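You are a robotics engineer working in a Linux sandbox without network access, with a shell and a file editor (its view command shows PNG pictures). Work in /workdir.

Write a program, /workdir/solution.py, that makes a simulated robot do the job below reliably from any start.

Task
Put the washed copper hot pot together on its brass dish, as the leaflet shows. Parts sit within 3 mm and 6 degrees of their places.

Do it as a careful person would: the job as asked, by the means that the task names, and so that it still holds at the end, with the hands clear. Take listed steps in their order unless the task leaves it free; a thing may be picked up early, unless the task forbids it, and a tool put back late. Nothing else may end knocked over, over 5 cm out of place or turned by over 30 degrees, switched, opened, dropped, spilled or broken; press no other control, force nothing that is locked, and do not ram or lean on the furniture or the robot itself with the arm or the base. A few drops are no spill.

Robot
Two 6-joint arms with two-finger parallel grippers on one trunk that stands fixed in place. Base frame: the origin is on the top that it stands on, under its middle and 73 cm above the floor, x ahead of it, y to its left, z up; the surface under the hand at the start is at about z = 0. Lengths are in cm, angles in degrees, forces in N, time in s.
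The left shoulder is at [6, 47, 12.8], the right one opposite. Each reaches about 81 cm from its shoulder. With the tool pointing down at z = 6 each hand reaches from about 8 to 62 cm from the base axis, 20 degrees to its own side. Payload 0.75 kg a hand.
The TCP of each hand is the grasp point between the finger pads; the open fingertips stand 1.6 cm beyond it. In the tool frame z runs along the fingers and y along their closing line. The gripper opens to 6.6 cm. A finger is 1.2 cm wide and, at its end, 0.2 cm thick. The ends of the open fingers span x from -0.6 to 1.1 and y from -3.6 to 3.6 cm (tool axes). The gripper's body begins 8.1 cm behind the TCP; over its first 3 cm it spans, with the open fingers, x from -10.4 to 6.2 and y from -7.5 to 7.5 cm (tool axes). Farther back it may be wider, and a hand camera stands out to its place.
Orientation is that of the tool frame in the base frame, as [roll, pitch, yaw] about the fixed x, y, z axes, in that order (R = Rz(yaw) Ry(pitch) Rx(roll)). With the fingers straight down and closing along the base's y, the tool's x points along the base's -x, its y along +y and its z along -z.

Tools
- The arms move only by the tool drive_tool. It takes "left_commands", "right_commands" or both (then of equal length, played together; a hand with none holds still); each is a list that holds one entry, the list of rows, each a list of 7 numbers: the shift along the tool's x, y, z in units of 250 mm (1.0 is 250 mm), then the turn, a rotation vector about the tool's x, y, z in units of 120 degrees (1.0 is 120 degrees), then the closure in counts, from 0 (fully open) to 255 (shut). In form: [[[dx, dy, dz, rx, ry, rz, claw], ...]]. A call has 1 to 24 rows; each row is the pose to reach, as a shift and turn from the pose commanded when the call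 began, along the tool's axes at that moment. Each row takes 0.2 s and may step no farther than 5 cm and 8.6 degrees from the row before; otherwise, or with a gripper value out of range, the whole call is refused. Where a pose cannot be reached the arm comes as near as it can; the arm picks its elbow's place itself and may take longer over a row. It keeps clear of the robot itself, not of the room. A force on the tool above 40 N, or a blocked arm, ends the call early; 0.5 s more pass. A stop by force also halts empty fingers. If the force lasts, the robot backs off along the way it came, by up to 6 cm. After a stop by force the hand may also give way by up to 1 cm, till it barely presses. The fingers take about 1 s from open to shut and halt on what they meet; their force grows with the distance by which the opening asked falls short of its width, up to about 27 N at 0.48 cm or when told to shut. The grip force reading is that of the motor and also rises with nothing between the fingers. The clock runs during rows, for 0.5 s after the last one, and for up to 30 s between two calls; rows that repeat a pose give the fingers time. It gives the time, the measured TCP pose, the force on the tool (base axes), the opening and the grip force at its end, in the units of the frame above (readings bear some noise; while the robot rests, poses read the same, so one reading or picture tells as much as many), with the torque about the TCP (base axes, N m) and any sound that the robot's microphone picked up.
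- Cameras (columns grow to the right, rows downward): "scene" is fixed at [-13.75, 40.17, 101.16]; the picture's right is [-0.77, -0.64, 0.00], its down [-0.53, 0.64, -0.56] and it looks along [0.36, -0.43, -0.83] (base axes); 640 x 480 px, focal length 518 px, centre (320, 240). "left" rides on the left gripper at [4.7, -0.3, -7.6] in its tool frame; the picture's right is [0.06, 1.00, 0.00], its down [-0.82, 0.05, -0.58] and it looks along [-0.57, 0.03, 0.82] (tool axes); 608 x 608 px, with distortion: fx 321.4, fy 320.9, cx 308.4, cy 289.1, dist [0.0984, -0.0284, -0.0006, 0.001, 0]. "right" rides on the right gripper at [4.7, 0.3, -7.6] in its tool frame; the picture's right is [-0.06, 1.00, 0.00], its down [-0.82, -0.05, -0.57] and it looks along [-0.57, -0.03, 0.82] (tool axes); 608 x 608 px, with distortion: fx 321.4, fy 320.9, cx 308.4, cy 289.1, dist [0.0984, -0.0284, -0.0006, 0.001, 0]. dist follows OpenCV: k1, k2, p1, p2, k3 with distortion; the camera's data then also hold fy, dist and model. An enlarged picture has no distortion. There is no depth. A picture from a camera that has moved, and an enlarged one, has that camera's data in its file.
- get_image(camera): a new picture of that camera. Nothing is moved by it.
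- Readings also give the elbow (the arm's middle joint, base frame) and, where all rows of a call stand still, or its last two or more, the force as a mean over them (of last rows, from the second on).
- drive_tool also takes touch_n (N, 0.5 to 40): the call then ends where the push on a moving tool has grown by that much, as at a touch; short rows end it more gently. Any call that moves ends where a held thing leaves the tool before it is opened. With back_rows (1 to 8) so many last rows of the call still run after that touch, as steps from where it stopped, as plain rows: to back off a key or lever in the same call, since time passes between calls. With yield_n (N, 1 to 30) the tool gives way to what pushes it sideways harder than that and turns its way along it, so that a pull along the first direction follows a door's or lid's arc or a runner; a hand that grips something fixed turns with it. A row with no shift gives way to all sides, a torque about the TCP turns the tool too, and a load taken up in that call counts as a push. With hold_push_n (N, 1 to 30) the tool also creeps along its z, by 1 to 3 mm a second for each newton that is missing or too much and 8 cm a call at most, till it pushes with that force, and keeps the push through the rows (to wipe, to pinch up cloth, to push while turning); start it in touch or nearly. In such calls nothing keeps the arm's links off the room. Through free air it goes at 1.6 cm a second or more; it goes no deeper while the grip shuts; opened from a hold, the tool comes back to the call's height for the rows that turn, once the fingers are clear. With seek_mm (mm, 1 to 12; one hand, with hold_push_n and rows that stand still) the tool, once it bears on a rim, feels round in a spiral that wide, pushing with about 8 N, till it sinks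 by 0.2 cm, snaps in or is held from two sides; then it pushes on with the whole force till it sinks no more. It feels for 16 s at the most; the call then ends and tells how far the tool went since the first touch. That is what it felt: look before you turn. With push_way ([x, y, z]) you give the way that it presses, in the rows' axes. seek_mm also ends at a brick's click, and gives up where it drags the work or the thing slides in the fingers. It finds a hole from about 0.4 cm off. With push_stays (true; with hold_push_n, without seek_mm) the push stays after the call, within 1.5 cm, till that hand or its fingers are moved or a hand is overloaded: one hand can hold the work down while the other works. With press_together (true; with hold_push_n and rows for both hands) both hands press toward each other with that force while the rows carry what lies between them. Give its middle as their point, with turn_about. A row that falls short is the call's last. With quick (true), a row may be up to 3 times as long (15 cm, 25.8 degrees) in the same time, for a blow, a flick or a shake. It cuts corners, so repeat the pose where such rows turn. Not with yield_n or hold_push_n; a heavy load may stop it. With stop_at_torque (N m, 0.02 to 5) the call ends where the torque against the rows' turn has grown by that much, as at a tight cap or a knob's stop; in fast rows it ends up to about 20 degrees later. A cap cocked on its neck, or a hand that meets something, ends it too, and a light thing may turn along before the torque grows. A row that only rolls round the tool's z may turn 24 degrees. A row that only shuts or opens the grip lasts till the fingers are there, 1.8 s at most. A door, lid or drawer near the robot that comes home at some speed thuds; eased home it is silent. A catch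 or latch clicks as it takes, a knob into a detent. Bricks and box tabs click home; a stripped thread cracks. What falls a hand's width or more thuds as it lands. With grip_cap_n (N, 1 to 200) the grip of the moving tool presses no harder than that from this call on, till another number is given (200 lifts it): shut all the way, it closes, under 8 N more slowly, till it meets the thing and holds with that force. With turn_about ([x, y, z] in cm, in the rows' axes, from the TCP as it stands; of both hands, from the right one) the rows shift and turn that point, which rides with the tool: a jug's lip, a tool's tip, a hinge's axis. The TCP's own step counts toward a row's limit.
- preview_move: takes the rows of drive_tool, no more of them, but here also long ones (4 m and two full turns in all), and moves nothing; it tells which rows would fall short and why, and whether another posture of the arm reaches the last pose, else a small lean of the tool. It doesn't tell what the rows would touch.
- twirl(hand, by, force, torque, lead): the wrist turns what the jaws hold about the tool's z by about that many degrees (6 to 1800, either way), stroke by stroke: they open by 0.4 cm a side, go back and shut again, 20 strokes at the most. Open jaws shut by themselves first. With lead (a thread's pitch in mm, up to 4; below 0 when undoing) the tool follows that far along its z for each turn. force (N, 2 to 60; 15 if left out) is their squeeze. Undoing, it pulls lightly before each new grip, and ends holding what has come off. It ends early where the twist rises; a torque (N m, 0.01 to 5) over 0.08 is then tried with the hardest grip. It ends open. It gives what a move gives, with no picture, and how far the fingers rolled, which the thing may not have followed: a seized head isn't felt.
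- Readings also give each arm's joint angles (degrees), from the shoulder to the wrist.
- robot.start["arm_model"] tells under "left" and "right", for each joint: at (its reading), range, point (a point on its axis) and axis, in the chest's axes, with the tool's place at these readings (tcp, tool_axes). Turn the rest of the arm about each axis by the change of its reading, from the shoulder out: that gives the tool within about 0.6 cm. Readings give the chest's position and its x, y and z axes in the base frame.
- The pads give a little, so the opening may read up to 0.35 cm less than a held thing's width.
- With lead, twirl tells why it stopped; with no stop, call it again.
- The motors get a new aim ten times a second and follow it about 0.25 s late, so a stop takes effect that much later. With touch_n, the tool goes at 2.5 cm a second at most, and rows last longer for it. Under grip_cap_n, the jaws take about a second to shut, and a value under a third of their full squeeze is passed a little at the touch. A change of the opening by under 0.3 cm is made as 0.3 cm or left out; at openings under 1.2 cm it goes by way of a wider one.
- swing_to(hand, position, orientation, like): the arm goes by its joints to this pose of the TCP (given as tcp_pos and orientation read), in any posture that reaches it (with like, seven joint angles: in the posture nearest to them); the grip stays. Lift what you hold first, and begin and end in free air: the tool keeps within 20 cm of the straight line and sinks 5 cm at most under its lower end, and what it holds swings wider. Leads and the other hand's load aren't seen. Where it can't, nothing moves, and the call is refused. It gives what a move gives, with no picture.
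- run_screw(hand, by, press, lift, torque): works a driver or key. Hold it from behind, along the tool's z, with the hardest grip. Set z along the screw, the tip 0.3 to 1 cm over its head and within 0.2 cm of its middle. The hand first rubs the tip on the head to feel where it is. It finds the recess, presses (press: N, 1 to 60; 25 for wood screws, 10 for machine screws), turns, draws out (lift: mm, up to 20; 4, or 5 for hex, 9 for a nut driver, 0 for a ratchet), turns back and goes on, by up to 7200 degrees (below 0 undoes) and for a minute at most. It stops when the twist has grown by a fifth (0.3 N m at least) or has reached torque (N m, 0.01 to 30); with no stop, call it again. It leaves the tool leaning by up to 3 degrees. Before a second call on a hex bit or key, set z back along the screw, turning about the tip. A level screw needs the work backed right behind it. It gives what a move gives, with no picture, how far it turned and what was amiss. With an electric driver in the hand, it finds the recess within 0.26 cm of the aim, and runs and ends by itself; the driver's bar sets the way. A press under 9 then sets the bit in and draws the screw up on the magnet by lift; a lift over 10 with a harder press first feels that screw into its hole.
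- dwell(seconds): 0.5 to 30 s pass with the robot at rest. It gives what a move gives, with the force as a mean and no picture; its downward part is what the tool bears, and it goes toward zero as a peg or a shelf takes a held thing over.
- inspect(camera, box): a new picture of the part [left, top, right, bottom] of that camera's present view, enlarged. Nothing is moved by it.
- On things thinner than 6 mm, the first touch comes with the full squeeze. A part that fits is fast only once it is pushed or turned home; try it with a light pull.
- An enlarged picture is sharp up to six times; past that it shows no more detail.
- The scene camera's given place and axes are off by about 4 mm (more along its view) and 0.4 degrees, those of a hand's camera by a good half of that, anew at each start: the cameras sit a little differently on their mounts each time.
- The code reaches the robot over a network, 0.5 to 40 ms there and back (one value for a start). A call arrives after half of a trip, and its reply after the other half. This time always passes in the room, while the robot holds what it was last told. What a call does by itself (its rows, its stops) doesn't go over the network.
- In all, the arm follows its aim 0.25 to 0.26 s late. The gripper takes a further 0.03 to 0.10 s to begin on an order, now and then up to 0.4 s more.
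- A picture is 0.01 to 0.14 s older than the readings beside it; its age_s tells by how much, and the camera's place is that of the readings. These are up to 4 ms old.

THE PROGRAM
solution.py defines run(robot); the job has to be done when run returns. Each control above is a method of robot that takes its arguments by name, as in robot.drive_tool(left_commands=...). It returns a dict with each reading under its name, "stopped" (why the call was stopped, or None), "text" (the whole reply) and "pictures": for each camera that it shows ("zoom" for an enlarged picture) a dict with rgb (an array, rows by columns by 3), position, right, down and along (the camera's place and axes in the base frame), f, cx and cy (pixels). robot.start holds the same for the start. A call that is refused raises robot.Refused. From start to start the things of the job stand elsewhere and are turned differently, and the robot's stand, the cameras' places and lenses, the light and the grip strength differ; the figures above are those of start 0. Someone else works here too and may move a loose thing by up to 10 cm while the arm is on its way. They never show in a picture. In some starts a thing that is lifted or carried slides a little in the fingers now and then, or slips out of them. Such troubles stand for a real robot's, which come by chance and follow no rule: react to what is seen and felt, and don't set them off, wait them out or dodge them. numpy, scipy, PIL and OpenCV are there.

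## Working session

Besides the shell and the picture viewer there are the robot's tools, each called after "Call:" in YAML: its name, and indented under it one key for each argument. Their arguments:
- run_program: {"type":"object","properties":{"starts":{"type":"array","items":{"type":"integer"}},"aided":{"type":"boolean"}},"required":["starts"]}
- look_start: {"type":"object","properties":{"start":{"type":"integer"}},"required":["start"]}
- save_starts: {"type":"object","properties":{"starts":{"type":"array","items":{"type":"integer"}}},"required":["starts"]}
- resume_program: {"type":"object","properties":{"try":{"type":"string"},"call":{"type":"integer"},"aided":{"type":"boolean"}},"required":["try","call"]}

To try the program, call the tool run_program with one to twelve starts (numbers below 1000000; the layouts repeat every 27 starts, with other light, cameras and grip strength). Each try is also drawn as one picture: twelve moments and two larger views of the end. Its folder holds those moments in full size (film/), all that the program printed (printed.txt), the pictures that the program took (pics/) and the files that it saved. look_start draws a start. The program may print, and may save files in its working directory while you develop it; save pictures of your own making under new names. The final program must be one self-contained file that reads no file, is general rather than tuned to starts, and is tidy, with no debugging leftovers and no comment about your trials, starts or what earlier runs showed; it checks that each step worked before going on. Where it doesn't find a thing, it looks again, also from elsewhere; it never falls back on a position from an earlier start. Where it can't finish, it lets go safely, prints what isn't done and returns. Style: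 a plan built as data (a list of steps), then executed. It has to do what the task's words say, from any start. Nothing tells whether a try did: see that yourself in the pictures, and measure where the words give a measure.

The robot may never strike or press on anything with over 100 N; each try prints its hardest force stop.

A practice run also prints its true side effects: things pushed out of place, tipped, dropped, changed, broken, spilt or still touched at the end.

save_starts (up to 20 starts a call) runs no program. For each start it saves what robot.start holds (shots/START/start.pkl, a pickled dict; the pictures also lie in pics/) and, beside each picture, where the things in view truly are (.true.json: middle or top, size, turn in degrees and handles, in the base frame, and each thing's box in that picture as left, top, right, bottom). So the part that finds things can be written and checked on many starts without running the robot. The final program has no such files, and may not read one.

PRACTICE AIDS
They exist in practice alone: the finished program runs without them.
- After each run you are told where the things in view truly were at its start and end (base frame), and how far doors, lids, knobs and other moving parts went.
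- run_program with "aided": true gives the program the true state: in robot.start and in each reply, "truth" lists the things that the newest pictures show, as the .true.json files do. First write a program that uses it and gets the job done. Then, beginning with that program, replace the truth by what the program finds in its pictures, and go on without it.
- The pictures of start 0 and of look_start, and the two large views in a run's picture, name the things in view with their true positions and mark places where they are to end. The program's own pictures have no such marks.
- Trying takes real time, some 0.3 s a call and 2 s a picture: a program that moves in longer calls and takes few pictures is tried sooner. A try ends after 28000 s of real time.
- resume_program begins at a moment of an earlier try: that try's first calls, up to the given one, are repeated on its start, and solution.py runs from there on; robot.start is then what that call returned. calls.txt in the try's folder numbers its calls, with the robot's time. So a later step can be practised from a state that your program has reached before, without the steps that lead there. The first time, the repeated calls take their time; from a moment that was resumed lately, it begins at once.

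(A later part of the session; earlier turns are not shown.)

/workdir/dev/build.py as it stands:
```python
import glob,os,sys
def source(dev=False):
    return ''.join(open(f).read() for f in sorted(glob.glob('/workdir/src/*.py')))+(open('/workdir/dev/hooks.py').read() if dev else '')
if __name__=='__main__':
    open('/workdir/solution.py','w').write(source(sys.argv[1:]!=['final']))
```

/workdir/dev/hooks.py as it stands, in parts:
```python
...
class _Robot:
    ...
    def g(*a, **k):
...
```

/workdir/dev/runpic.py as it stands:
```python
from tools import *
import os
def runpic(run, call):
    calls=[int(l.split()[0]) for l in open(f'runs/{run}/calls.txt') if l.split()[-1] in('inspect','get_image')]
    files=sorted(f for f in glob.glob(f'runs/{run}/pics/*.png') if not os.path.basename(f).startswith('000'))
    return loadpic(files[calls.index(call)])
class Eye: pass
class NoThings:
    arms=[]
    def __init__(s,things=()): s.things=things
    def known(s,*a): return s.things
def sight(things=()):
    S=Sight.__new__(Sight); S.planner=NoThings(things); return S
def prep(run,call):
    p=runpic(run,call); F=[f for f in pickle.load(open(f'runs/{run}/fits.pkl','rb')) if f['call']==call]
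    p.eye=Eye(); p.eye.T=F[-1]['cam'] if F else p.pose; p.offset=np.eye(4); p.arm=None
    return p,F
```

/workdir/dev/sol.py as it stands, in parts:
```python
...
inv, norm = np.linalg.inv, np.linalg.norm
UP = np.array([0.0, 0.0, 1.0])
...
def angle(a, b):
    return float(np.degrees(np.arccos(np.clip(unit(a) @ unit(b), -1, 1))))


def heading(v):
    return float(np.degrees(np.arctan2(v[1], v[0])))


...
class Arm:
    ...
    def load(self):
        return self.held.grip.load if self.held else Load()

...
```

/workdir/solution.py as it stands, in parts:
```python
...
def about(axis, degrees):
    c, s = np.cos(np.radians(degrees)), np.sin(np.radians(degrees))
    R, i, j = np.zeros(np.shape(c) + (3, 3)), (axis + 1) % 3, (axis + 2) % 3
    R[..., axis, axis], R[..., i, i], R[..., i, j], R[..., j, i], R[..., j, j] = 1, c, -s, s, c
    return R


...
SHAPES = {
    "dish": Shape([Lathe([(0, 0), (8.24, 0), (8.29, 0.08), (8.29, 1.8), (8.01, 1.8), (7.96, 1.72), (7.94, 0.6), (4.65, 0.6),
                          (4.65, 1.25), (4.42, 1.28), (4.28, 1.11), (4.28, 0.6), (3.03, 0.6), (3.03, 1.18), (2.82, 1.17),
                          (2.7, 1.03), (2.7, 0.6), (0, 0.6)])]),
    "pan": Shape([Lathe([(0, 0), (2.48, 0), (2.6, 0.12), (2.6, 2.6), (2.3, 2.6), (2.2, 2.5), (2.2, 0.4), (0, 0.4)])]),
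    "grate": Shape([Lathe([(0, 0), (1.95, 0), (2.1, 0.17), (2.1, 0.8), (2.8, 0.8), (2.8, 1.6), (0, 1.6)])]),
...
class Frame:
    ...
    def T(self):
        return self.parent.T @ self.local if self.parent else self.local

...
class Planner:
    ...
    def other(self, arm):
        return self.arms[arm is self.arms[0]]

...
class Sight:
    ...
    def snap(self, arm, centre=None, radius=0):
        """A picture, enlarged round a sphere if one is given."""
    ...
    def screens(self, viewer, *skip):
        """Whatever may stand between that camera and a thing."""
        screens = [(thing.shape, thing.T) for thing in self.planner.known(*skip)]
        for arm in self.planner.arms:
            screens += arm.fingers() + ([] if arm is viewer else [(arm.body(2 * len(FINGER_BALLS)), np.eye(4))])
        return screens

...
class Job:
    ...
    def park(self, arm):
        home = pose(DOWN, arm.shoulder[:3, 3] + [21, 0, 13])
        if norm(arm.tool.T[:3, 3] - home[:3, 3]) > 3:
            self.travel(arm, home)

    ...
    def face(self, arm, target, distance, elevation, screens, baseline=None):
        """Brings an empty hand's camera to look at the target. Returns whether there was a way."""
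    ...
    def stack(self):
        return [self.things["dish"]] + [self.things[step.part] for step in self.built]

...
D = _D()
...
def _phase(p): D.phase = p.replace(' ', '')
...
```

```bash
cd /workdir && cat > dev/truthends.txt <<'EOF'
033_start289 29.1 12.4  29.1 12.3  29.2 12.3  29.2 12.2  29.2 12.3
033_start400 39.2 -5.0  39.2 -5.0  39.3 -4.9  39.3 -5.1  39.3 -5.1
033_start401 44.8 3.6  44.8 3.5  44.8 3.5  44.8 3.4  44.8 3.4
033_start402 40.1 -7.1  40.1 -7.1  40.0 -7.0  40.0 -7.1  40.0 -7.2
033_start403 32.1 -12.5  32.2 -12.5  32.2 -12.5  32.2 -12.4  32.2 -12.5
033_start404 37.8 -9.6  37.8 -9.6  37.9 -9.5  37.9 -9.6  37.9 -9.6
033_start405 43.1 -15.2  43.2 -15.1  43.2 -15.1  43.2 -15.2  43.2 -15.2
033_start406 34.9 -0.7  34.9 -0.6  34.8 -0.6  34.8 -0.7  34.7 -0.6
033_start407 43.8 -1.6  43.9 -1.6  43.9 -1.6  43.9 -1.5  43.8 -1.5
033_start408 30.9 -1.8  nan nan  31.0 -1.7  30.9 -1.7  30.8 -1.8
033_start410 35.5 9.0  35.6 9.0  35.7 8.9  35.5 8.9  35.5 8.8
034_start409 34.7 7.3  34.8 7.3  34.7 7.3  34.8 7.3  34.8 7.3
034_start411 31.7 -21.5  31.8 -21.4  31.7 -21.5  31.8 -21.4  31.8 -21.5
034_start412 41.6 8.0  41.6 7.9  41.6 7.8  41.6 7.9  41.6 8.0
034_start413 37.6 -19.4  37.6 -19.3  37.5 -19.4  37.6 -19.4  37.6 -19.4
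034_start414 35.6 6.6  35.6 6.7  35.7 6.7  35.6 6.6  35.6 6.5
034_start415 34.6 7.8  nan nan  34.6 7.9  34.6 7.8  34.6 7.9
034_start416 29.2 3.4  29.2 3.4  29.3 3.4  29.2 3.3  29.2 3.3
034_start417 40.3 9.9  40.2 9.9  40.2 9.8  40.2 9.8  40.1 9.7
034_start418 35.4 -7.7  35.5 -7.7  35.6 -7.8  35.6 -7.7  35.5 -7.6
034_start419 44.6 -3.3  44.6 -3.2  44.5 -3.2  44.5 -3.4  44.6 -3.5
034_start420 31.1 -8.9  31.1 -8.9  31.0 -8.8  31.0 -8.7  30.9 -8.8
034_start421 39.7 -11.0  39.8 -10.9  39.7 -11.0  39.8 -11.1  39.8 -11.1
035_start422 38.4 -2.5  38.5 -2.5  38.5 -2.4  38.3 -2.4  38.2 -2.5
035_start423 40.8 -9.9  40.9 -9.8  40.9 -9.7  40.8 -9.8  40.7 -9.8
035_start424 29.1 12.4  29.2 12.3  29.3 12.3  29.1 12.3  29.1 12.2
035_start425 42.7 -7.3  42.7 -7.2  42.6 -7.2  42.6 -7.1  42.5 -7.1
035_start426 30.2 -10.6  30.3 -10.5  30.2 -10.5  30.2 -10.5  30.2 -10.4
035_start427 39.2 -5.0  nan nan  39.3 -4.8  39.2 -4.7  39.2 -4.7
035_start428 44.9 3.6  44.9 3.5  44.8 3.4  44.7 3.5  44.6 3.5
035_start429 40.1 -7.2  40.1 -7.1  40.0 -7.0  39.9 -7.0  39.9 -7.0
035_start430 32.1 -12.5  32.2 -12.4  32.1 -12.4  32.0 -12.3  32.0 -12.3
035_start431 37.7 -9.7  37.8 -9.6  37.9 -9.6  37.8 -9.6  37.8 -9.5
035_start432 43.1 -15.2  43.1 -15.3  43.0 -15.3  43.0 -15.3  43.0 -15.2
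035_start444 40.3 9.9  40.4 9.8  40.3 9.8  40.3 9.8  40.3 9.8
EOF
cat > dev/offs.py <<'EOF'
import re,numpy as np
np.set_printoptions(precision=2,suppress=True,linewidth=200)
E=[];Tr=[];B=[]
for l in open('dev/truthends.txt'):
    r,*v=l.split();v=np.array(v,float).reshape(5,2);t=v[1:]-v[0]
    b={};arm={};part=None
    for x in open(f'runs/{r}/log.txt'):
        m=re.match(r'\[\d+\] PLACE (\w+)( \d)? (\w+)',x)
        if m: part=m[1];arm[part]=m[3][0]
        m=re.match(r'\[\d+\]   centred \[(.*)\]',x)
        if m: b[part]=np.array(m[1].split(),float)
    names=['pedestal','pot','pipe','damper'];bb=np.array([b[n] for n in names])
    print(r,v[0],''.join(arm[n] for n in names),'true',t.ravel(),'err',(t-bb).ravel())
    E.append(t-bb);Tr.append(t);B.append(bb)
for n,a in (('true',Tr),('believed',B),('err',E)): print(n,'mean',np.nanmean(a,0).ravel(),'sd',np.nanstd(a,0).ravel())
EOF
python3 dev/offs.py
```

```text
033_start289 [29.1 12.4] llrr true [ 0.  -0.1  0.1 -0.1  0.1 -0.2  0.1 -0.1] err [-0.01 -0.05  0.07 -0.17  0.07 -0.09 -0.01 -0.03]
033_start400 [39.2 -5. ] lrrr true [ 0.   0.   0.1  0.1  0.1 -0.1  0.1 -0.1] err [ 0.01 -0.04  0.18  0.16  0.11 -0.05  0.05 -0.06]
033_start401 [44.8  3.6] llrr true [ 0.  -0.1  0.  -0.1  0.  -0.2  0.  -0.2] err [ 0.   -0.1  -0.03 -0.07 -0.08 -0.28 -0.08 -0.2 ]
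033_start402 [40.1 -7.1] rrrr true [ 0.   0.  -0.1  0.1 -0.1  0.  -0.1 -0.1] err [-0.04  0.   -0.04  0.07 -0.21 -0.01 -0.12 -0.08]
033_start403 [ 32.1 -12.5] rrrr true [0.1 0.  0.1 0.  0.1 0.1 0.1 0. ] err [0.1  0.02 0.01 0.06 0.   0.15 0.09 0.1 ]
033_start404 [37.8 -9.6] rrrr true [0.  0.  0.1 0.1 0.1 0.  0.1 0. ] err [-0.08 -0.04  0.    0.07 -0.04 -0.09 -0.03 -0.09]
033_start405 [ 43.1 -15.2] rrrr true [0.1 0.1 0.1 0.1 0.1 0.  0.1 0. ] err [ 0.1   0.12  0.01  0.03  0.03  0.02 -0.01  0.01]
033_start406 [34.9 -0.7] lrrr true [ 0.   0.1 -0.1  0.1 -0.1  0.  -0.2  0.1] err [-0.01  0.15 -0.19  0.07 -0.21 -0.03 -0.29  0.11]
033_start407 [43.8 -1.6] lrrr true [0.1 0.  0.1 0.  0.1 0.1 0.  0.1] err [ 0.02  0.04  0.06  0.04  0.01  0.04  0.01 -0.03]
033_start408 [30.9 -1.8] lrrr true [ nan  nan  0.1  0.1  0.   0.1 -0.1  0. ] err [  nan   nan  0.03  0.15 -0.1   0.13 -0.14  0.09]
033_start410 [35.5  9. ] lrrl true [ 0.1  0.   0.2 -0.1  0.  -0.1  0.  -0.2] err [ 0.07  0.08  0.12 -0.06  0.02 -0.02  0.08 -0.16]
034_start409 [34.7  7.3] lrlr true [0.1 0.  0.  0.  0.1 0.  0.1 0. ] err [ 0.07  0.07 -0.08  0.06  0.14  0.05  0.06 -0.05]
034_start411 [ 31.7 -21.5] rrrr true [0.1 0.1 0.  0.  0.1 0.1 0.1 0. ] err [0.14 0.03 0.   0.03 0.04 0.1  0.06 0.04]
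034_start412 [41.6  8. ] llll true [ 0.  -0.1  0.  -0.2  0.  -0.1  0.   0. ] err [ 0.01 -0.05  0.08 -0.19  0.03  0.   -0.01  0.01]
034_start413 [ 37.6 -19.4] rrrr true [ 0.   0.1 -0.1  0.   0.   0.   0.   0. ] err [-0.03  0.07 -0.04  0.09  0.04  0.08 -0.04  0.01]
034_start414 [35.6  6.6] lrlr true [ 0.   0.1  0.1  0.1  0.   0.   0.  -0.1] err [-0.07  0.18 -0.02  0.11  0.1   0.02  0.08 -0.08]
034_start415 [34.6  7.8] lrrr true [nan nan 0.  0.1 0.  0.  0.  0.1] err [  nan   nan -0.02  0.07  0.05  0.05  0.01  0.06]
034_start416 [29.2  3.4] lrrr true [ 0.   0.   0.1  0.   0.  -0.1  0.  -0.1] err [ 0.    0.11  0.05 -0.02  0.01 -0.03 -0.02 -0.07]
034_start417 [40.3  9.9] llll true [-0.1  0.  -0.1 -0.1 -0.1 -0.1 -0.2 -0.2] err [-0.1   0.02  0.02 -0.07 -0.06 -0.16 -0.21 -0.19]
034_start418 [35.4 -7.7] lrrr true [ 0.1  0.   0.2 -0.1  0.2  0.   0.1  0.1] err [ 0.04  0.09  0.1  -0.05  0.05  0.04  0.05  0.09]
034_start419 [44.6 -3.3] lrrr true [ 0.   0.1 -0.1  0.1 -0.1 -0.1  0.  -0.2] err [ 0.05  0.09 -0.06  0.06 -0.08 -0.21 -0.03 -0.21]
034_start420 [31.1 -8.9] lrrr true [ 0.   0.  -0.1  0.1 -0.1  0.2 -0.2  0.1] err [-0.03  0.04 -0.1   0.13 -0.08  0.16 -0.14  0.04]
034_start421 [ 39.7 -11. ] rrrr true [ 0.1  0.1  0.   0.   0.1 -0.1  0.1 -0.1] err [ 0.07  0.07 -0.09 -0.03  0.07 -0.17  0.1  -0.08]
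035_start422 [38.4 -2.5] lrrr true [ 0.1  0.   0.1  0.1 -0.1  0.1 -0.2  0. ] err [ 0.06  0.06  0.06  0.13 -0.14 -0.02 -0.14  0.03]
035_start423 [40.8 -9.9] rrrr true [ 0.1  0.1  0.1  0.2  0.   0.1 -0.1  0.1] err [ 0.    0.07  0.    0.19 -0.03  0.07 -0.05  0.13]
035_start424 [29.1 12.4] llrr true [ 0.1 -0.1  0.2 -0.1  0.  -0.1  0.  -0.2] err [ 0.15 -0.06  0.09 -0.13 -0.15 -0.04 -0.05 -0.05]
035_start425 [42.7 -7.3] lrrr true [ 0.   0.1 -0.1  0.1 -0.1  0.2 -0.2  0.2] err [-0.07  0.18 -0.06  0.12 -0.2   0.13 -0.21  0.06]
035_start426 [ 30.2 -10.6] rrrr true [0.1 0.1 0.  0.1 0.  0.1 0.  0.2] err [ 0.03  0.02  0.    0.13  0.05  0.14 -0.01  0.1 ]
035_start427 [39.2 -5. ] lrrr true [nan nan 0.1 0.2 0.  0.3 0.  0.3] err [ nan  nan 0.1  0.27 0.03 0.33 0.07 0.28]
035_start428 [44.9  3.6] llrr true [ 0.  -0.1 -0.1 -0.2 -0.2 -0.1 -0.3 -0.1] err [-0.01 -0.02 -0.15 -0.15 -0.17 -0.01 -0.22 -0.08]
035_start429 [40.1 -7.2] rrrr true [ 0.   0.1 -0.1  0.2 -0.2  0.2 -0.2  0.2] err [-0.08  0.07 -0.11  0.2  -0.15  0.25 -0.14  0.11]
035_start430 [ 32.1 -12.5] rrrr true [ 0.1  0.1  0.   0.1 -0.1  0.2 -0.1  0.2] err [ 0.05  0.07 -0.04  0.06 -0.13  0.31 -0.12  0.18]
035_start431 [37.7 -9.7] rrrr true [0.1 0.1 0.2 0.1 0.1 0.1 0.1 0.2] err [0.08 0.08 0.21 0.1  0.1  0.17 0.11 0.22]
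035_start432 [ 43.1 -15.2] rrrr true [ 0.  -0.1 -0.1 -0.1 -0.1 -0.1 -0.1  0. ] err [-0.11 -0.12 -0.18 -0.1  -0.19 -0.05 -0.19 -0.06]
035_start444 [40.3  9.9] llll true [ 0.1 -0.1  0.  -0.1  0.  -0.1  0.  -0.1] err [ 0.03 -0.06 -0.01 -0.01 -0.01 -0.13  0.   -0.14]
true mean [ 0.04  0.02  0.03  0.03 -0.    0.01 -0.03  0.  ] sd [0.06 0.08 0.1  0.11 0.09 0.12 0.11 0.13]
believed mean [ 0.03 -0.02  0.03 -0.01  0.03 -0.01  0.01  0.  ] sd [0.04 0.05 0.06 0.04 0.07 0.06 0.06 0.06]
err mean [ 0.01  0.04 -0.    0.04 -0.03  0.02 -0.04  0.  ] sd [0.07 0.07 0.09 0.11 0.1  0.13 0.1  0.12]
```

```bash
cd /workdir && cat > dev/lateral.py <<'EOF'
from runpic import *
rows=[]
for l in open('dev/truthends.txt'):
    r,*v=l.split();v=np.array(v,float).reshape(5,2);t=v[1:]-v[0]
    F=pickle.load(open(f'runs/{r}/fits.pkl','rb'))
    calls=sorted({f['call'] for f in F if f['phase']=='placepot'})[-2:]
    calls+=sorted({f['call'] for f in F if f['call']>calls[-1] and f['name']=='dish' and f['count']>100 and any(g['call']==f['call'] and g['name']=='pot' for g in F)})
    out=[]
    for c in calls:
        G={f['name']:f for f in F if f['call']==c}
        if 'pot' not in G: continue
        cam=G['pot']['cam'];d=cam[:3,3]-G['pot']['T'][:3,3]
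        out.append(f"{G['pot']['phase'][-4:]}:az{heading(d):.0f}/el{90-angle(d,UP):.0f}/d{norm(d):.0f}/"+''.join(k[:2] for k in ('dish','pedestal') if k in G))
    dish=[f for f in F if f['name']=='dish' and f['phase']=='placepot'][-1]['T']
    print(r[4:],t[1],np.degrees(dish[:2,2]),*out[:5])
EOF
cd /workdir && OMP_NUM_THREADS=1 python3 dev/lateral.py
```

```text
start289 [ 0.1 -0.1] [-0.12  0.05] epot:az-66/el22/d25/dipe epot:az165/el64/d19/ lid1:az112/el28/d31/dipe lid2:az-125/el37/d33/dipe lid2:az-125/el38/d32/dipe
start400 [0.1 0.1] [-0.07 -0.08] epot:az77/el22/d24/dipe epot:az-136/el67/d20/ lid1:az90/el11/d51/di
start401 [ 0.  -0.1] [-0.04  0.14] epot:az-99/el31/d29/dipe epot:az132/el64/d18/ lid1:az93/el9/d58/dipe lid1:az89/el2/d52/di lid2:az-83/el39/d33/dipe
start402 [-0.1  0.1] [0.01 0.01] epot:az93/el30/d29/dipe epot:az-132/el71/d20/ lid1:az84/el8/d59/dipe lid1:az85/el3/d51/di lid1:az-86/el39/d33/di
start403 [0.1 0. ] [-0.14 -0.11] epot:az85/el32/d29/dipe epot:az-121/el77/d22/ lid1:az105/el18/d45/di lid1:az-58/el52/d20/di lid1:az-59/el51/d20/di
start404 [0.1 0.1] [-0.12 -0.05] epot:az75/el21/d24/dipe epot:az-138/el70/d21/ lid1:az-99/el60/d25/di lid1:az-97/el54/d19/di lid1:az-97/el51/d18/di
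start405 [0.1 0.1] [-0.01 -0.13] epot:az91/el30/d29/dipe epot:az-153/el71/d21/ pipe:az-178/el29/d32/dipe pipe:az-177/el21/d26/dipe
start406 [-0.1  0.1] [-0.02 -0.  ] epot:az78/el31/d29/dipe epot:az-127/el68/d20/
start407 [0.1 0. ] [-0.02 -0.04] epot:az99/el32/d30/dipe epot:az-128/el66/d19/ lid1:az83/el8/d52/di lid1:az-86/el39/d32/dipe lid1:az-86/el39/d32/dipe
start408 [0.1 0.1] [0.1  0.08] epot:az56/el23/d24/dipe epot:az-126/el72/d21/ lid1:az-74/el38/d33/di lid1:az-74/el39/d33/dipe lid1:az-74/el39/d33/dipe
start410 [ 0.2 -0.1] [-0.1   0.01] epot:az84/el31/d29/dipe epot:az-124/el62/d18/ lid1:az75/el13/d51/dipe lid1:az74/el7/d46/dipe
start409 [0. 0.] [-0.1  -0.01] epot:az82/el31/d29/dipe epot:az-116/el66/d19/ lid2:az-147/el38/d33/dipe
start411 [0. 0.] [-0.03  0.02] epot:az80/el29/d29/dipe epot:az-154/el79/d22/ rvey:az108/el22/d63/dipe lid1:az111/el38/d33/di lid1:az111/el38/d33/di
start412 [ 0.  -0.2] [ 0.03 -0.02] epot:az-78/el31/d30/dipe epot:az167/el65/d20/ lid1:az-93/el38/d33/dipe lid1:az-93/el38/d33/dipe lid1:az-93/el38/d33/dipe
start413 [-0.1  0. ] [-0.05 -0.07] epot:az87/el31/d29/dipe epot:az-86/el78/d22/ lid1:az78/el6/d56/dipe lid1:az79/el1/d51/dipe lid2:az-93/el61/d25/di
start414 [0.1 0.1] [-0.12 -0.01] epot:az82/el31/d29/dipe epot:az-127/el61/d18/ lid1:az82/el15/d51/dipe lid1:az82/el7/d47/dipe lid2:az136/el60/d25/di
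start415 [0.  0.1] [-0.06  0.03] epot:az82/el30/d29/dipe epot:az-125/el66/d19/ lid1:az108/el22/d37/dipe mper:az-70/el16/d34/dipe mper:az-73/el8/d24/dipe
start416 [0.1 0. ] [ 0.02 -0.09] epot:az73/el31/d29/dipe epot:az-119/el70/d21/ lid1:az103/el19/d44/dipe lid2:az68/el15/d49/dipe lid2:az66/el7/d44/dipe
start417 [-0.1 -0.1] [0.1  0.06] epot:az-91/el31/d30/dipe epot:az102/el65/d19/ lid2:az-91/el38/d33/di lid2:az-91/el39/d33/dipe lid2:az-91/el39/d33/di
start418 [ 0.2 -0.1] [-0.16 -0.17] epot:az75/el32/d29/dipe epot:az-119/el74/d21/ pipe:az-130/el24/d42/dipe
start419 [-0.1  0.1] [-0.09 -0.01] epot:az99/el31/d30/dipe epot:az-135/el69/d19/ lid2:az85/el7/d54/dipe lid2:az87/el2/d49/di lid2:az-87/el38/d33/dipe
start420 [-0.1  0.1] [ 0.   -0.06] epot:az68/el23/d25/dipe epot:az-124/el76/d21/
start421 [0. 0.] [-0.1 -0. ] epot:az91/el30/d29/dipe epot:az-133/el72/d21/ lid2:az111/el17/d51/dipe lid2:az-71/el61/d25/di lid2:az-73/el58/d20/di
start422 [0.1 0.1] [-0.06 -0.24] epot:az79/el32/d29/dipe epot:az-124/el67/d20/ lid2:az-82/el39/d33/dipe lid2:az-81/el39/d33/dipe lid2:az-81/el39/d33/dipe
start423 [0.1 0.2] [-0.17 -0.13] epot:az78/el22/d24/dipe epot:az-142/el70/d20/ lid1:az126/el18/d45/dipe lid1:az-72/el61/d24/di lid1:az-74/el58/d20/di
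start424 [ 0.2 -0.1] [-0.06  0.13] epot:az-65/el22/d25/dipe epot:az172/el64/d19/ lid1:az113/el28/d30/dipe lid2:az-125/el38/d32/dipe lid2:az-125/el38/d32/dipe
start425 [-0.1  0.1] [ 0.08 -0.02] epot:az94/el31/d29/dipe epot:az-141/el73/d20/ pipe:az-173/el18/d42/dipe pipe:az-170/el12/d35/dipe
start426 [0.  0.1] [ 0.04 -0.02] epot:az83/el29/d29/dipe epot:az-73/el79/d22/ lid1:az117/el55/d24/di
start427 [0.1 0.2] [0.03 0.02] epot:az78/el22/d24/dipe epot:az-132/el68/d19/ lid1:az89/el11/d52/di
start428 [-0.1 -0.2] [-0.04  0.06] epot:az-99/el31/d30/dipe epot:az140/el63/d19/ lid1:az93/el7/d62/di lid1:az90/el1/d53/di lid2:az-84/el39/d32/di
start429 [-0.1  0.2] [ 0.02 -0.04] epot:az92/el29/d29/dipe epot:az-131/el71/d20/ lid1:az83/el9/d60/dipe lid1:az87/el10/d54/dipe lid1:az90/el3/d46/di
start430 [0.  0.1] [ 0.04 -0.04] epot:az84/el29/d29/dipe epot:az-140/el79/d21/
start431 [0.2 0.1] [-0.07 -0.13] epot:az75/el21/d24/dipe epot:az-129/el71/d21/ lid2:az-105/el58/d19/di lid2:az-106/el58/d19/di lid2:az-106/el55/d18/di
start432 [-0.1 -0.1] [-0.19 -0.04] epot:az93/el22/d24/dipe epot:az-145/el71/d20/ pipe:az-160/el34/d30/di pipe:az-161/el24/d25/dipe
start444 [ 0.  -0.1] [0.   0.03] epot:az-92/el31/d29/dipe epot:az93/el64/d19/
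```

```bash
cd /workdir && cp -r src /tmp/src_035 && cat > dev/exp_plumb.py <<'EOF'

# ================================================================ EXPERIMENT
_asm = Job.assemble
D.plumb = []
def _offs(job):
    d = job.things['dish'].T
    return {t.name: t.T.copy() for t in job.stack()}
def _assemble(job, step):
    _asm(job, step)
    if step.part == 'pan' or step.part == 'grate': return
    rec = dict(part=step.part, call=D.calls, belief=_offs(job), views=[])
    if step.part in ('pot', 'lid 2', 'damper'):
        _phase('plumb')
        dish = job.things['dish']; target = dish.T[:3, 3] + UP * (6 if step.part != 'damper' else 10)
        for arm, az in zip(job.arms, (135, -135)):
            job.park(job.planner.other(arm))
            for a in (az,) + ((az / 135 * 60,) if step.part == 'damper' else ()):
                if job.face(arm, target, 30, 20, [], 3 * about(2, a + 90)[:, 0]):
                    p = job.sight.snap(arm, target, 15)
                    rec['views'].append(dict(call=D.calls, cam=p.eye.T @ p.offset, screens=[(next((k for k, v in SHAPES.items() if v is s), None) or s.__dict__, S) for s, S in job.sight.screens(arm, *job.stack())]))
    else: job.sight.snap(None, job.things['dish'].middle + 8 * UP, 20)
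    rec['truth'] = D.truth
    D.plumb.append(rec); _pickle.dump(D.plumb, open('plumb.pkl', 'wb'))
Job.assemble = _assemble
EOF
python3 dev/build.py && cat dev/exp_plumb.py >> solution.py && python3 -c "import solution"
```

```text
(no output)
```

Call:
run_program:
  starts: [427,428,429,425,430,417,406,401,424,431,432,419]
  aided: true

```text
start 427: the program ran to its end; ended at 741 s after 369 calls; force stops 0; side effects: none; picture: runs/036_start427/film.png
truly, at the start (base frame, cm): brass dish middle [39.2, -5.0, 1.7], turned 11.0 degrees; ash pan middle [21.9, -11.5, 2.1], turned -107.0 degrees; charcoal grate middle [19.4, 9.3, 1.6], turned 97.0 degrees; copper pedestal middle [34.2, 11.9, 3.8], turned 112.0 degrees; copper pot middle [41.6, -24.9, 5.8], turned 1.0 degrees; half lid middle [47.2, 31.3, 2.3], turned -21.0 degrees; half lid middle [17.7, 32.2, 2.3], turned -135.0 degrees; chimney pipe middle [21.3, -44.4, 4.1], turned 84.0 degrees; damper middle [13.3, -29.3, 1.6], turned -112.0 degrees; white prep board middle [35.5, -1.9, 0.4], turned -89.0 degrees; hot pot leaflet middle [65.8, -2.1, 13.3], turned -89.0 degrees
truly, at the end (base frame, cm): brass dish middle [39.2, -5.0, 1.7], turned 11.0 degrees; ash pan middle [39.2, -5.0, 2.7], turned -120.0 degrees; copper pedestal middle [39.1, -4.9, 4.4], turned 53.0 degrees; copper pot middle [39.1, -4.8, 11.6], turned -45.0 degrees; half lid middle [42.2, -1.7, 13.3], turned -45.0 degrees; half lid middle [36.0, -8.0, 13.3], turned 136.0 degrees; chimney pipe middle [39.1, -4.8, 17.7], turned -96.0 degrees; damper middle [39.1, -4.7, 21.8], turned -35.0 degrees
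The hot pot stands assembled on its dish.
calls 369 pics 141 wall 609 cpu 45 clock 741.0

start 428: the program ran to its end; ended at 882 s after 443 calls; force stops 0; side effects: none; picture: runs/036_start428/film.png
truly, at the start (base frame, cm): brass dish middle [44.8, 3.6, 1.7], turned -88.0 degrees; ash pan middle [19.2, 29.9, 2.1], turned -62.0 degrees; charcoal grate middle [24.9, 13.4, 1.6], turned 145.0 degrees; copper pedestal middle [30.2, 0.8, 3.8], turned -170.0 degrees; copper pot middle [41.0, -23.5, 5.8], turned 95.0 degrees; half lid middle [48.7, 47.2, 2.3], turned -53.0 degrees; half lid middle [26.1, 45.5, 2.3], turned -1.0 degrees; chimney pipe middle [12.8, -24.3, 3.3], turned 100.0 degrees; damper middle [19.4, -34.6, 2.4], turned -134.0 degrees; white prep board middle [36.0, 6.2, 0.4], turned -90.0 degrees; hot pot leaflet middle [66.3, 9.3, 13.3], turned -90.0 degrees
truly, at the end (base frame, cm): brass dish middle [44.9, 3.5, 1.7], turned -88.0 degrees; ash pan middle [44.9, 3.6, 2.7], turned -161.0 degrees; copper pedestal middle [44.8, 3.5, 4.4], turned -167.0 degrees; copper pot middle [44.8, 3.5, 11.6], turned 109.0 degrees; half lid middle [49.0, 4.8, 13.3], turned -72.0 degrees; half lid middle [40.6, 2.0, 13.3], turned 109.0 degrees; chimney pipe middle [44.6, 3.4, 17.7], turned 165.0 degrees; damper middle [44.7, 3.4, 21.8], turned -23.0 degrees
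The hot pot stands assembled on its dish.
calls 443 pics 157 wall 693 cpu 53 clock 881.9

start 429: the program ran to its end; ended at 783 s after 391 calls; force stops 0; side effects: none; picture: runs/036_start429/film.png
truly, at the start (base frame, cm): brass dish middle [40.0, -7.2, 1.7], turned 100.0 degrees; ash pan middle [9.3, 2.3, 1.3], turned 17.0 degrees; charcoal grate middle [25.2, -39.9, 1.6], turned 105.0 degrees; copper pedestal middle [30.8, 9.8, 3.8], turned 9.0 degrees; copper pot middle [42.9, -31.1, 5.8], turned 84.0 degrees; half lid middle [41.3, 35.2, 2.3], turned 40.0 degrees; half lid middle [18.2, 26.5, 2.3], turned 32.0 degrees; chimney pipe middle [19.6, -46.0, 4.1], turned -114.0 degrees; damper middle [17.9, -10.9, 2.4], turned -102.0 degrees
truly, at the end (base frame, cm): brass dish middle [40.0, -7.2, 1.7], turned 100.0 degrees; ash pan middle [40.1, -7.1, 2.7], turned 35.0 degrees; charcoal grate middle [40.1, -7.2, 4.1], turned -118.0 degrees; copper pedestal middle [40.2, -7.2, 4.4], turned -33.0 degrees; copper pot middle [40.1, -7.1, 11.6], turned 121.0 degrees; half lid middle [36.3, -9.4, 13.3], turned 121.0 degrees; half lid middle [43.7, -4.8, 13.3], turned -59.0 degrees; chimney pipe middle [40.1, -7.3, 17.7], turned 143.0 degrees; damper middle [40.0, -7.3, 21.8], turned -55.0 degrees
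The hot pot stands assembled on its dish.
calls 391 pics 145 wall 655 cpu 51 clock 782.5

start 425: the program ran to its end; ended at 900 s after 444 calls; force stops 0; side effects: none; picture: runs/036_start425/film.png
truly, at the start (base frame, cm): brass dish middle [42.6, -7.3, 1.7], turned -161.0 degrees; ash pan middle [19.7, 4.9, 2.1], turned 153.0 degrees; charcoal grate middle [26.5, -37.6, 1.6], turned 28.0 degrees; copper pedestal middle [47.5, 12.5, 3.8], turned 6.0 degrees; copper pot middle [42.5, -33.1, 5.8], turned -80.0 degrees; half lid middle [44.6, 29.0, 2.3], turned 105.0 degrees; half lid middle [17.2, 27.1, 2.1], turned 80.0 degrees; chimney pipe middle [15.3, -15.3, 3.3], turned 4.0 degrees; damper middle [4.4, -14.7, 1.6], turned 124.0 degrees; white prep board middle [36.3, -2.1, 0.4], turned -90.0 degrees
truly, at the end (base frame, cm): brass dish middle [42.7, -7.3, 1.7], turned -161.0 degrees; ash pan middle [42.7, -7.3, 2.7], turned 130.0 degrees; charcoal grate middle [42.7, -7.3, 4.1], turned 136.0 degrees; copper pedestal middle [42.7, -7.3, 4.4], turned 9.0 degrees; copper pot middle [42.7, -7.2, 11.6], turned 9.0 degrees; half lid middle [41.9, -2.8, 13.3], turned 10.0 degrees; half lid middle [43.4, -11.6, 13.3], turned -171.0 degrees; chimney pipe middle [42.7, -7.3, 17.7], turned 60.0 degrees; damper middle [42.7, -7.3, 21.8], turned -17.0 degrees
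The hot pot stands assembled on its dish.
calls 444 pics 158 wall 716 cpu 56 clock 899.6

start 430: the program ran to its end; ended at 842 s after 420 calls; force stops 0; side effects: none; picture: runs/036_start430/film.png
truly, at the start (base frame, cm): brass dish middle [32.1, -12.5, 1.7], turned 176.0 degrees; ash pan middle [17.1, -2.8, 1.9], turned 109.0 degrees; charcoal grate middle [8.3, -11.1, 0.8], turned -20.0 degrees; copper pedestal middle [47.8, 0.3, 3.8], turned -160.0 degrees; copper pot middle [40.6, -40.8, 5.8], turned 71.0 degrees; half lid middle [45.2, 30.5, 2.3], turned 44.0 degrees; half lid middle [19.9, 24.5, 2.3], turned 11.0 degrees; chimney pipe middle [19.0, -56.8, 3.8], turned -93.0 degrees; damper middle [16.4, -32.7, 2.0], turned 47.0 degrees
truly, at the end (base frame, cm): brass dish middle [32.1, -12.5, 1.7], turned 176.0 degrees; ash pan middle [32.2, -12.4, 2.7], turned -9.0 degrees; charcoal grate middle [32.2, -12.5, 4.1], turned -48.0 degrees; copper pedestal middle [32.1, -12.4, 4.4], turned 141.0 degrees; copper pot middle [32.1, -12.4, 11.6], turned 106.0 degrees; half lid middle [36.3, -11.0, 13.3], turned -73.0 degrees; half lid middle [27.9, -13.7, 13.3], turned 106.0 degrees; chimney pipe middle [32.0, -12.4, 17.7], turned 8.0 degrees; damper middle [32.0, -12.5, 21.8], turned -104.0 degrees
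The hot pot stands assembled on its dish.
calls 420 pics 156 wall 671 cpu 65 clock 842.4

start 417: the program ran to its end; ended at 942 s after 456 calls; force stops 0; side effects: none; picture: runs/036_start417/film.png
truly, at the start (base frame, cm): brass dish middle [40.3, 9.9, 1.7], turned 156.0 degrees; ash pan middle [21.3, 16.0, 2.1], turned -153.0 degrees; charcoal grate middle [22.5, -31.9, 1.6], turned -44.0 degrees; copper pedestal middle [39.2, 27.2, 3.8], turned 1.0 degrees; copper pot middle [38.9, -28.3, 5.8], turned -90.0 degrees; half lid middle [42.1, 47.8, 2.3], turned -49.0 degrees; half lid middle [14.6, 30.5, 2.0], turned 95.0 degrees; chimney pipe middle [19.9, -18.3, 4.1], turned 88.0 degrees; damper middle [16.5, -9.7, 2.1], turned -114.0 degrees; white prep board middle [35.0, 6.7, 0.4], turned -89.0 degrees; hot pot leaflet middle [65.8, 3.9, 13.3], turned -91.0 degrees
truly, at the end (base frame, cm): brass dish middle [40.3, 9.9, 1.7], turned 156.0 degrees; ash pan middle [40.4, 9.9, 2.7], turned -145.0 degrees; charcoal grate middle [40.4, 9.9, 4.1], turned -116.0 degrees; copper pedestal middle [40.3, 10.0, 4.4], turned -23.0 degrees; copper pot middle [40.2, 10.1, 11.6], turned -82.0 degrees; half lid middle [35.9, 9.4, 13.3], turned 98.0 degrees; half lid middle [44.6, 10.6, 13.3], turned -82.0 degrees; chimney pipe middle [40.3, 10.0, 17.7], turned 110.0 degrees; damper middle [40.3, 9.9, 21.8], turned -75.0 degrees
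The hot pot stands assembled on its dish.
calls 456 pics 156 wall 723 cpu 57 clock 942.1

start 406: the program ran to its end; ended at 825 s after 410 calls; force stops 0; side effects: none; picture: runs/036_start406/film.png
truly, at the start (base frame, cm): brass dish middle [34.9, -0.7, 1.7], turned -91.0 degrees; ash pan middle [21.3, -2.6, 2.1], turned 113.0 degrees; charcoal grate middle [19.3, -12.0, 1.6], turned -179.0 degrees; copper pedestal middle [49.4, 5.7, 3.8], turned -97.0 degrees; copper pot middle [41.1, -24.3, 5.8], turned 76.0 degrees; half lid middle [45.3, 41.4, 2.3], turned 58.0 degrees; half lid middle [20.8, 38.6, 2.3], turned 101.0 degrees; chimney pipe middle [23.7, -36.1, 4.1], turned 112.0 degrees; damper middle [7.7, -27.4, 1.6], turned 122.0 degrees; white prep board middle [34.9, -0.7, 0.4], turned -91.0 degrees; hot pot leaflet middle [66.0, 0.4, 13.3], turned -92.0 degrees
truly, at the end (base frame, cm): brass dish middle [34.9, -0.7, 1.7], turned -91.0 degrees; ash pan middle [34.9, -0.6, 2.7], turned 114.0 degrees; charcoal grate middle [34.9, -0.7, 4.1], turned -178.0 degrees; copper pedestal middle [35.0, -0.7, 4.4], turned -96.0 degrees; copper pot middle [35.0, -0.7, 11.6], turned 30.0 degrees; half lid middle [32.7, 3.1, 13.3], turned 30.0 degrees; half lid middle [37.1, -4.5, 13.3], turned -150.0 degrees; chimney pipe middle [34.9, -0.8, 17.7], turned 37.0 degrees; damper middle [34.9, -0.7, 21.8], turned -16.0 degrees
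The hot pot stands assembled on its dish.
calls 410 pics 149 wall 661 cpu 50 clock 825.1

start 401: the program ran to its end; ended at 928 s after 459 calls; force stops 0; side effects: none; picture: runs/036_start401/film.png
truly, at the start (base frame, cm): brass dish middle [44.8, 3.6, 1.7], turned -88.0 degrees; ash pan middle [19.2, 29.9, 2.1], turned -62.0 degrees; charcoal grate middle [24.9, 13.4, 1.6], turned 145.0 degrees; copper pedestal middle [30.2, 0.8, 3.8], turned -170.0 degrees; copper pot middle [41.0, -23.5, 5.8], turned 95.0 degrees; half lid middle [48.7, 47.2, 2.3], turned -53.0 degrees; half lid middle [26.1, 45.5, 2.3], turned -1.0 degrees; chimney pipe middle [12.8, -24.3, 3.3], turned 100.0 degrees; damper middle [19.4, -34.6, 2.4], turned -134.0 degrees; white prep board middle [36.0, 6.2, 0.4], turned -90.0 degrees; hot pot leaflet middle [66.3, 9.3, 13.3], turned -90.0 degrees
truly, at the end (base frame, cm): brass dish middle [44.8, 3.6, 1.7], turned -88.0 degrees; ash pan middle [44.8, 3.6, 2.7], turned 37.0 degrees; copper pedestal middle [44.8, 3.6, 4.4], turned -143.0 degrees; copper pot middle [44.7, 3.5, 11.6], turned 121.0 degrees; half lid middle [48.6, 5.7, 13.3], turned -60.0 degrees; half lid middle [40.9, 1.3, 13.3], turned 121.0 degrees; chimney pipe middle [44.7, 3.6, 17.7], turned 175.0 degrees; damper middle [44.7, 3.6, 21.8], turned -25.0 degrees
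Setback: the pan left the fingers.
The hot pot stands assembled on its dish.
calls 459 pics 167 wall 728 cpu 62 clock 928.2

start 424: the program ran to its end; ended at 871 s after 439 calls; force stops 0; side effects: none; picture: runs/036_start424/film.png
truly, at the start (base frame, cm): brass dish middle [29.1, 12.4, 1.7], turned 2.0 degrees; ash pan middle [22.8, -4.8, 2.1], turned -99.0 degrees; charcoal grate middle [20.6, -18.7, 1.6], turned -30.0 degrees; copper pedestal middle [47.5, 15.7, 3.8], turned 78.0 degrees; copper pot middle [40.7, -35.4, 5.8], turned -88.0 degrees; half lid middle [46.3, 30.6, 2.3], turned -38.0 degrees; half lid middle [18.3, 33.0, 2.3], turned -24.0 degrees; chimney pipe middle [27.0, -30.0, 4.1], turned -69.0 degrees; damper middle [25.8, -43.4, 2.4], turned 56.0 degrees; white prep board middle [35.5, -1.3, 0.4], turned -90.0 degrees; hot pot leaflet middle [66.9, -2.6, 13.3], turned -89.0 degrees
truly, at the end (base frame, cm): brass dish middle [29.1, 12.3, 1.7], turned 2.0 degrees; ash pan middle [29.1, 12.4, 2.7], turned -89.0 degrees; charcoal grate middle [29.2, 12.4, 4.1], turned 69.0 degrees; copper pedestal middle [29.2, 12.3, 4.4], turned 52.0 degrees; copper pot middle [29.3, 12.2, 11.6], turned 10.0 degrees; half lid middle [29.9, 7.9, 13.3], turned -170.0 degrees; half lid middle [28.5, 16.6, 13.3], turned 10.0 degrees; chimney pipe middle [29.3, 12.1, 17.7], turned -136.0 degrees; damper middle [29.2, 12.1, 21.8], turned 22.0 degrees
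The hot pot stands assembled on its dish.
calls 439 pics 161 wall 681 cpu 56 clock 870.8

start 431: the program ran to its end; ended at 855 s after 421 calls; force stops 0; side effects: none; picture: runs/036_start431/film.png
truly, at the start (base frame, cm): brass dish middle [37.7, -9.7, 1.7], turned 56.0 degrees; ash pan middle [8.1, -12.8, 1.3], turned 115.0 degrees; charcoal grate middle [17.1, -10.2, 1.4], turned -54.0 degrees; copper pedestal middle [35.6, 8.3, 3.8], turned -1.0 degrees; copper pot middle [40.0, -36.5, 5.8], turned -90.0 degrees; half lid middle [50.9, 22.4, 2.3], turned -65.0 degrees; half lid middle [27.8, 27.1, 2.3], turned -136.0 degrees; chimney pipe middle [25.5, -37.2, 4.1], turned 5.0 degrees; damper middle [24.4, -27.9, 2.4], turned -134.0 degrees; white prep board middle [35.5, -11.0, 0.4], turned -90.0 degrees; hot pot leaflet middle [66.4, -9.7, 13.3], turned -89.0 degrees
truly, at the end (base frame, cm): brass dish middle [37.7, -9.7, 1.7], turned 56.0 degrees; ash pan middle [37.8, -9.6, 2.7], turned 92.0 degrees; charcoal grate middle [37.8, -9.7, 4.1], turned 176.0 degrees; copper pedestal middle [37.8, -9.6, 4.4], turned -53.0 degrees; copper pot middle [37.8, -9.5, 11.6], turned -173.0 degrees; half lid middle [38.4, -13.9, 13.3], turned -173.0 degrees; half lid middle [37.2, -5.2, 13.3], turned 7.0 degrees; chimney pipe middle [37.9, -9.6, 17.7], turned 26.0 degrees; damper middle [37.9, -9.6, 21.8], turned -39.0 degrees; white prep board middle [35.5, -11.0, 0.4], turned -90.0 degrees
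Setback: the pot left the fingers.
The hot pot stands assembled on its dish.
calls 421 pics 145 wall 661 cpu 56 clock 855.0

start 432: the program ran to its end; ended at 796 s after 418 calls; force stops 0; side effects: none; picture: runs/036_start432/film.png
truly, at the start (base frame, cm): brass dish middle [43.1, -15.3, 1.7], turned -90.0 degrees; ash pan middle [19.3, -2.8, 2.1], turned -56.0 degrees; charcoal grate middle [23.1, -29.6, 1.6], turned -54.0 degrees; copper pedestal middle [39.0, 0.8, 3.8], turned -48.0 degrees; copper pot middle [36.6, -50.9, 5.8], turned 1.0 degrees; half lid middle [49.8, 22.4, 2.3], turned 83.0 degrees; half lid middle [19.3, 22.4, 2.3], turned -163.0 degrees; chimney pipe middle [25.6, -18.6, 4.1], turned 153.0 degrees; damper middle [15.8, -62.5, 1.6], turned 100.0 degrees; white prep board middle [35.5, -14.2, 0.4], turned -89.0 degrees; hot pot leaflet middle [67.0, -29.2, 13.3], turned -89.0 degrees
truly, at the end (base frame, cm): brass dish middle [43.1, -15.2, 1.7], turned -90.0 degrees; ash pan middle [43.2, -15.3, 2.7], turned -27.0 degrees; copper pedestal middle [43.1, -15.2, 4.4], turned -56.0 degrees; copper pot middle [43.1, -15.2, 11.6], turned 18.0 degrees; half lid middle [41.6, -11.0, 13.3], turned 19.0 degrees; half lid middle [44.5, -19.3, 13.3], turned -161.0 degrees; chimney pipe middle [43.1, -15.1, 17.7], turned 144.0 degrees; damper middle [43.2, -15.1, 21.8], turned -64.0 degrees; white prep board middle [35.5, -14.1, 0.4], turned -89.0 degrees
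Setback: the pan left the fingers.
The hot pot stands assembled on its dish.
calls 418 pics 160 wall 642 cpu 52 clock 795.8

start 419: the program ran to its end; ended at 1048 s after 514 calls; force stops 0; side effects: none; picture: runs/036_start419/film.png
truly, at the start (base frame, cm): brass dish middle [44.6, -3.3, 1.7], turned 170.0 degrees; ash pan middle [25.5, -1.7, 2.1], turned 64.0 degrees; charcoal grate middle [28.2, -21.3, 1.6], turned -157.0 degrees; copper pedestal middle [47.3, 18.7, 3.8], turned 176.0 degrees; copper pot middle [41.7, -37.9, 5.8], turned 174.0 degrees; half lid middle [44.5, 36.8, 2.3], turned 50.0 degrees; half lid middle [23.8, 35.4, 2.3], turned -81.0 degrees; chimney pipe middle [18.8, -31.3, 4.1], turned 123.0 degrees; damper middle [16.8, -15.9, 2.1], turned -127.0 degrees; white prep board middle [35.5, -1.0, 0.4], turned -90.0 degrees; hot pot leaflet middle [66.9, -0.8, 13.3], turned -91.0 degrees
truly, at the end (base frame, cm): brass dish middle [44.6, -3.3, 1.7], turned 170.0 degrees; ash pan middle [44.7, -3.2, 2.7], turned -27.0 degrees; copper pedestal middle [44.6, -3.1, 4.4], turned -170.0 degrees; copper pot middle [44.5, -3.1, 11.6], turned 135.0 degrees; half lid middle [41.5, -6.3, 13.3], turned 136.0 degrees; half lid middle [47.6, 0.0, 13.3], turned -45.0 degrees; chimney pipe middle [44.5, -3.2, 17.7], turned 18.0 degrees; damper middle [44.5, -3.2, 21.8], turned 100.0 degrees
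Setback: the pan left the fingers.
Setback: the grate is not where it was.
Setback: the pot cannot be brought to its seat in this grip.
Setback: the pot left the fingers.
Setback: the lid 1 left the fingers.
The hot pot stands assembled on its dish.
calls 514 pics 181 wall 790 cpu 68 clock 1047.6
```

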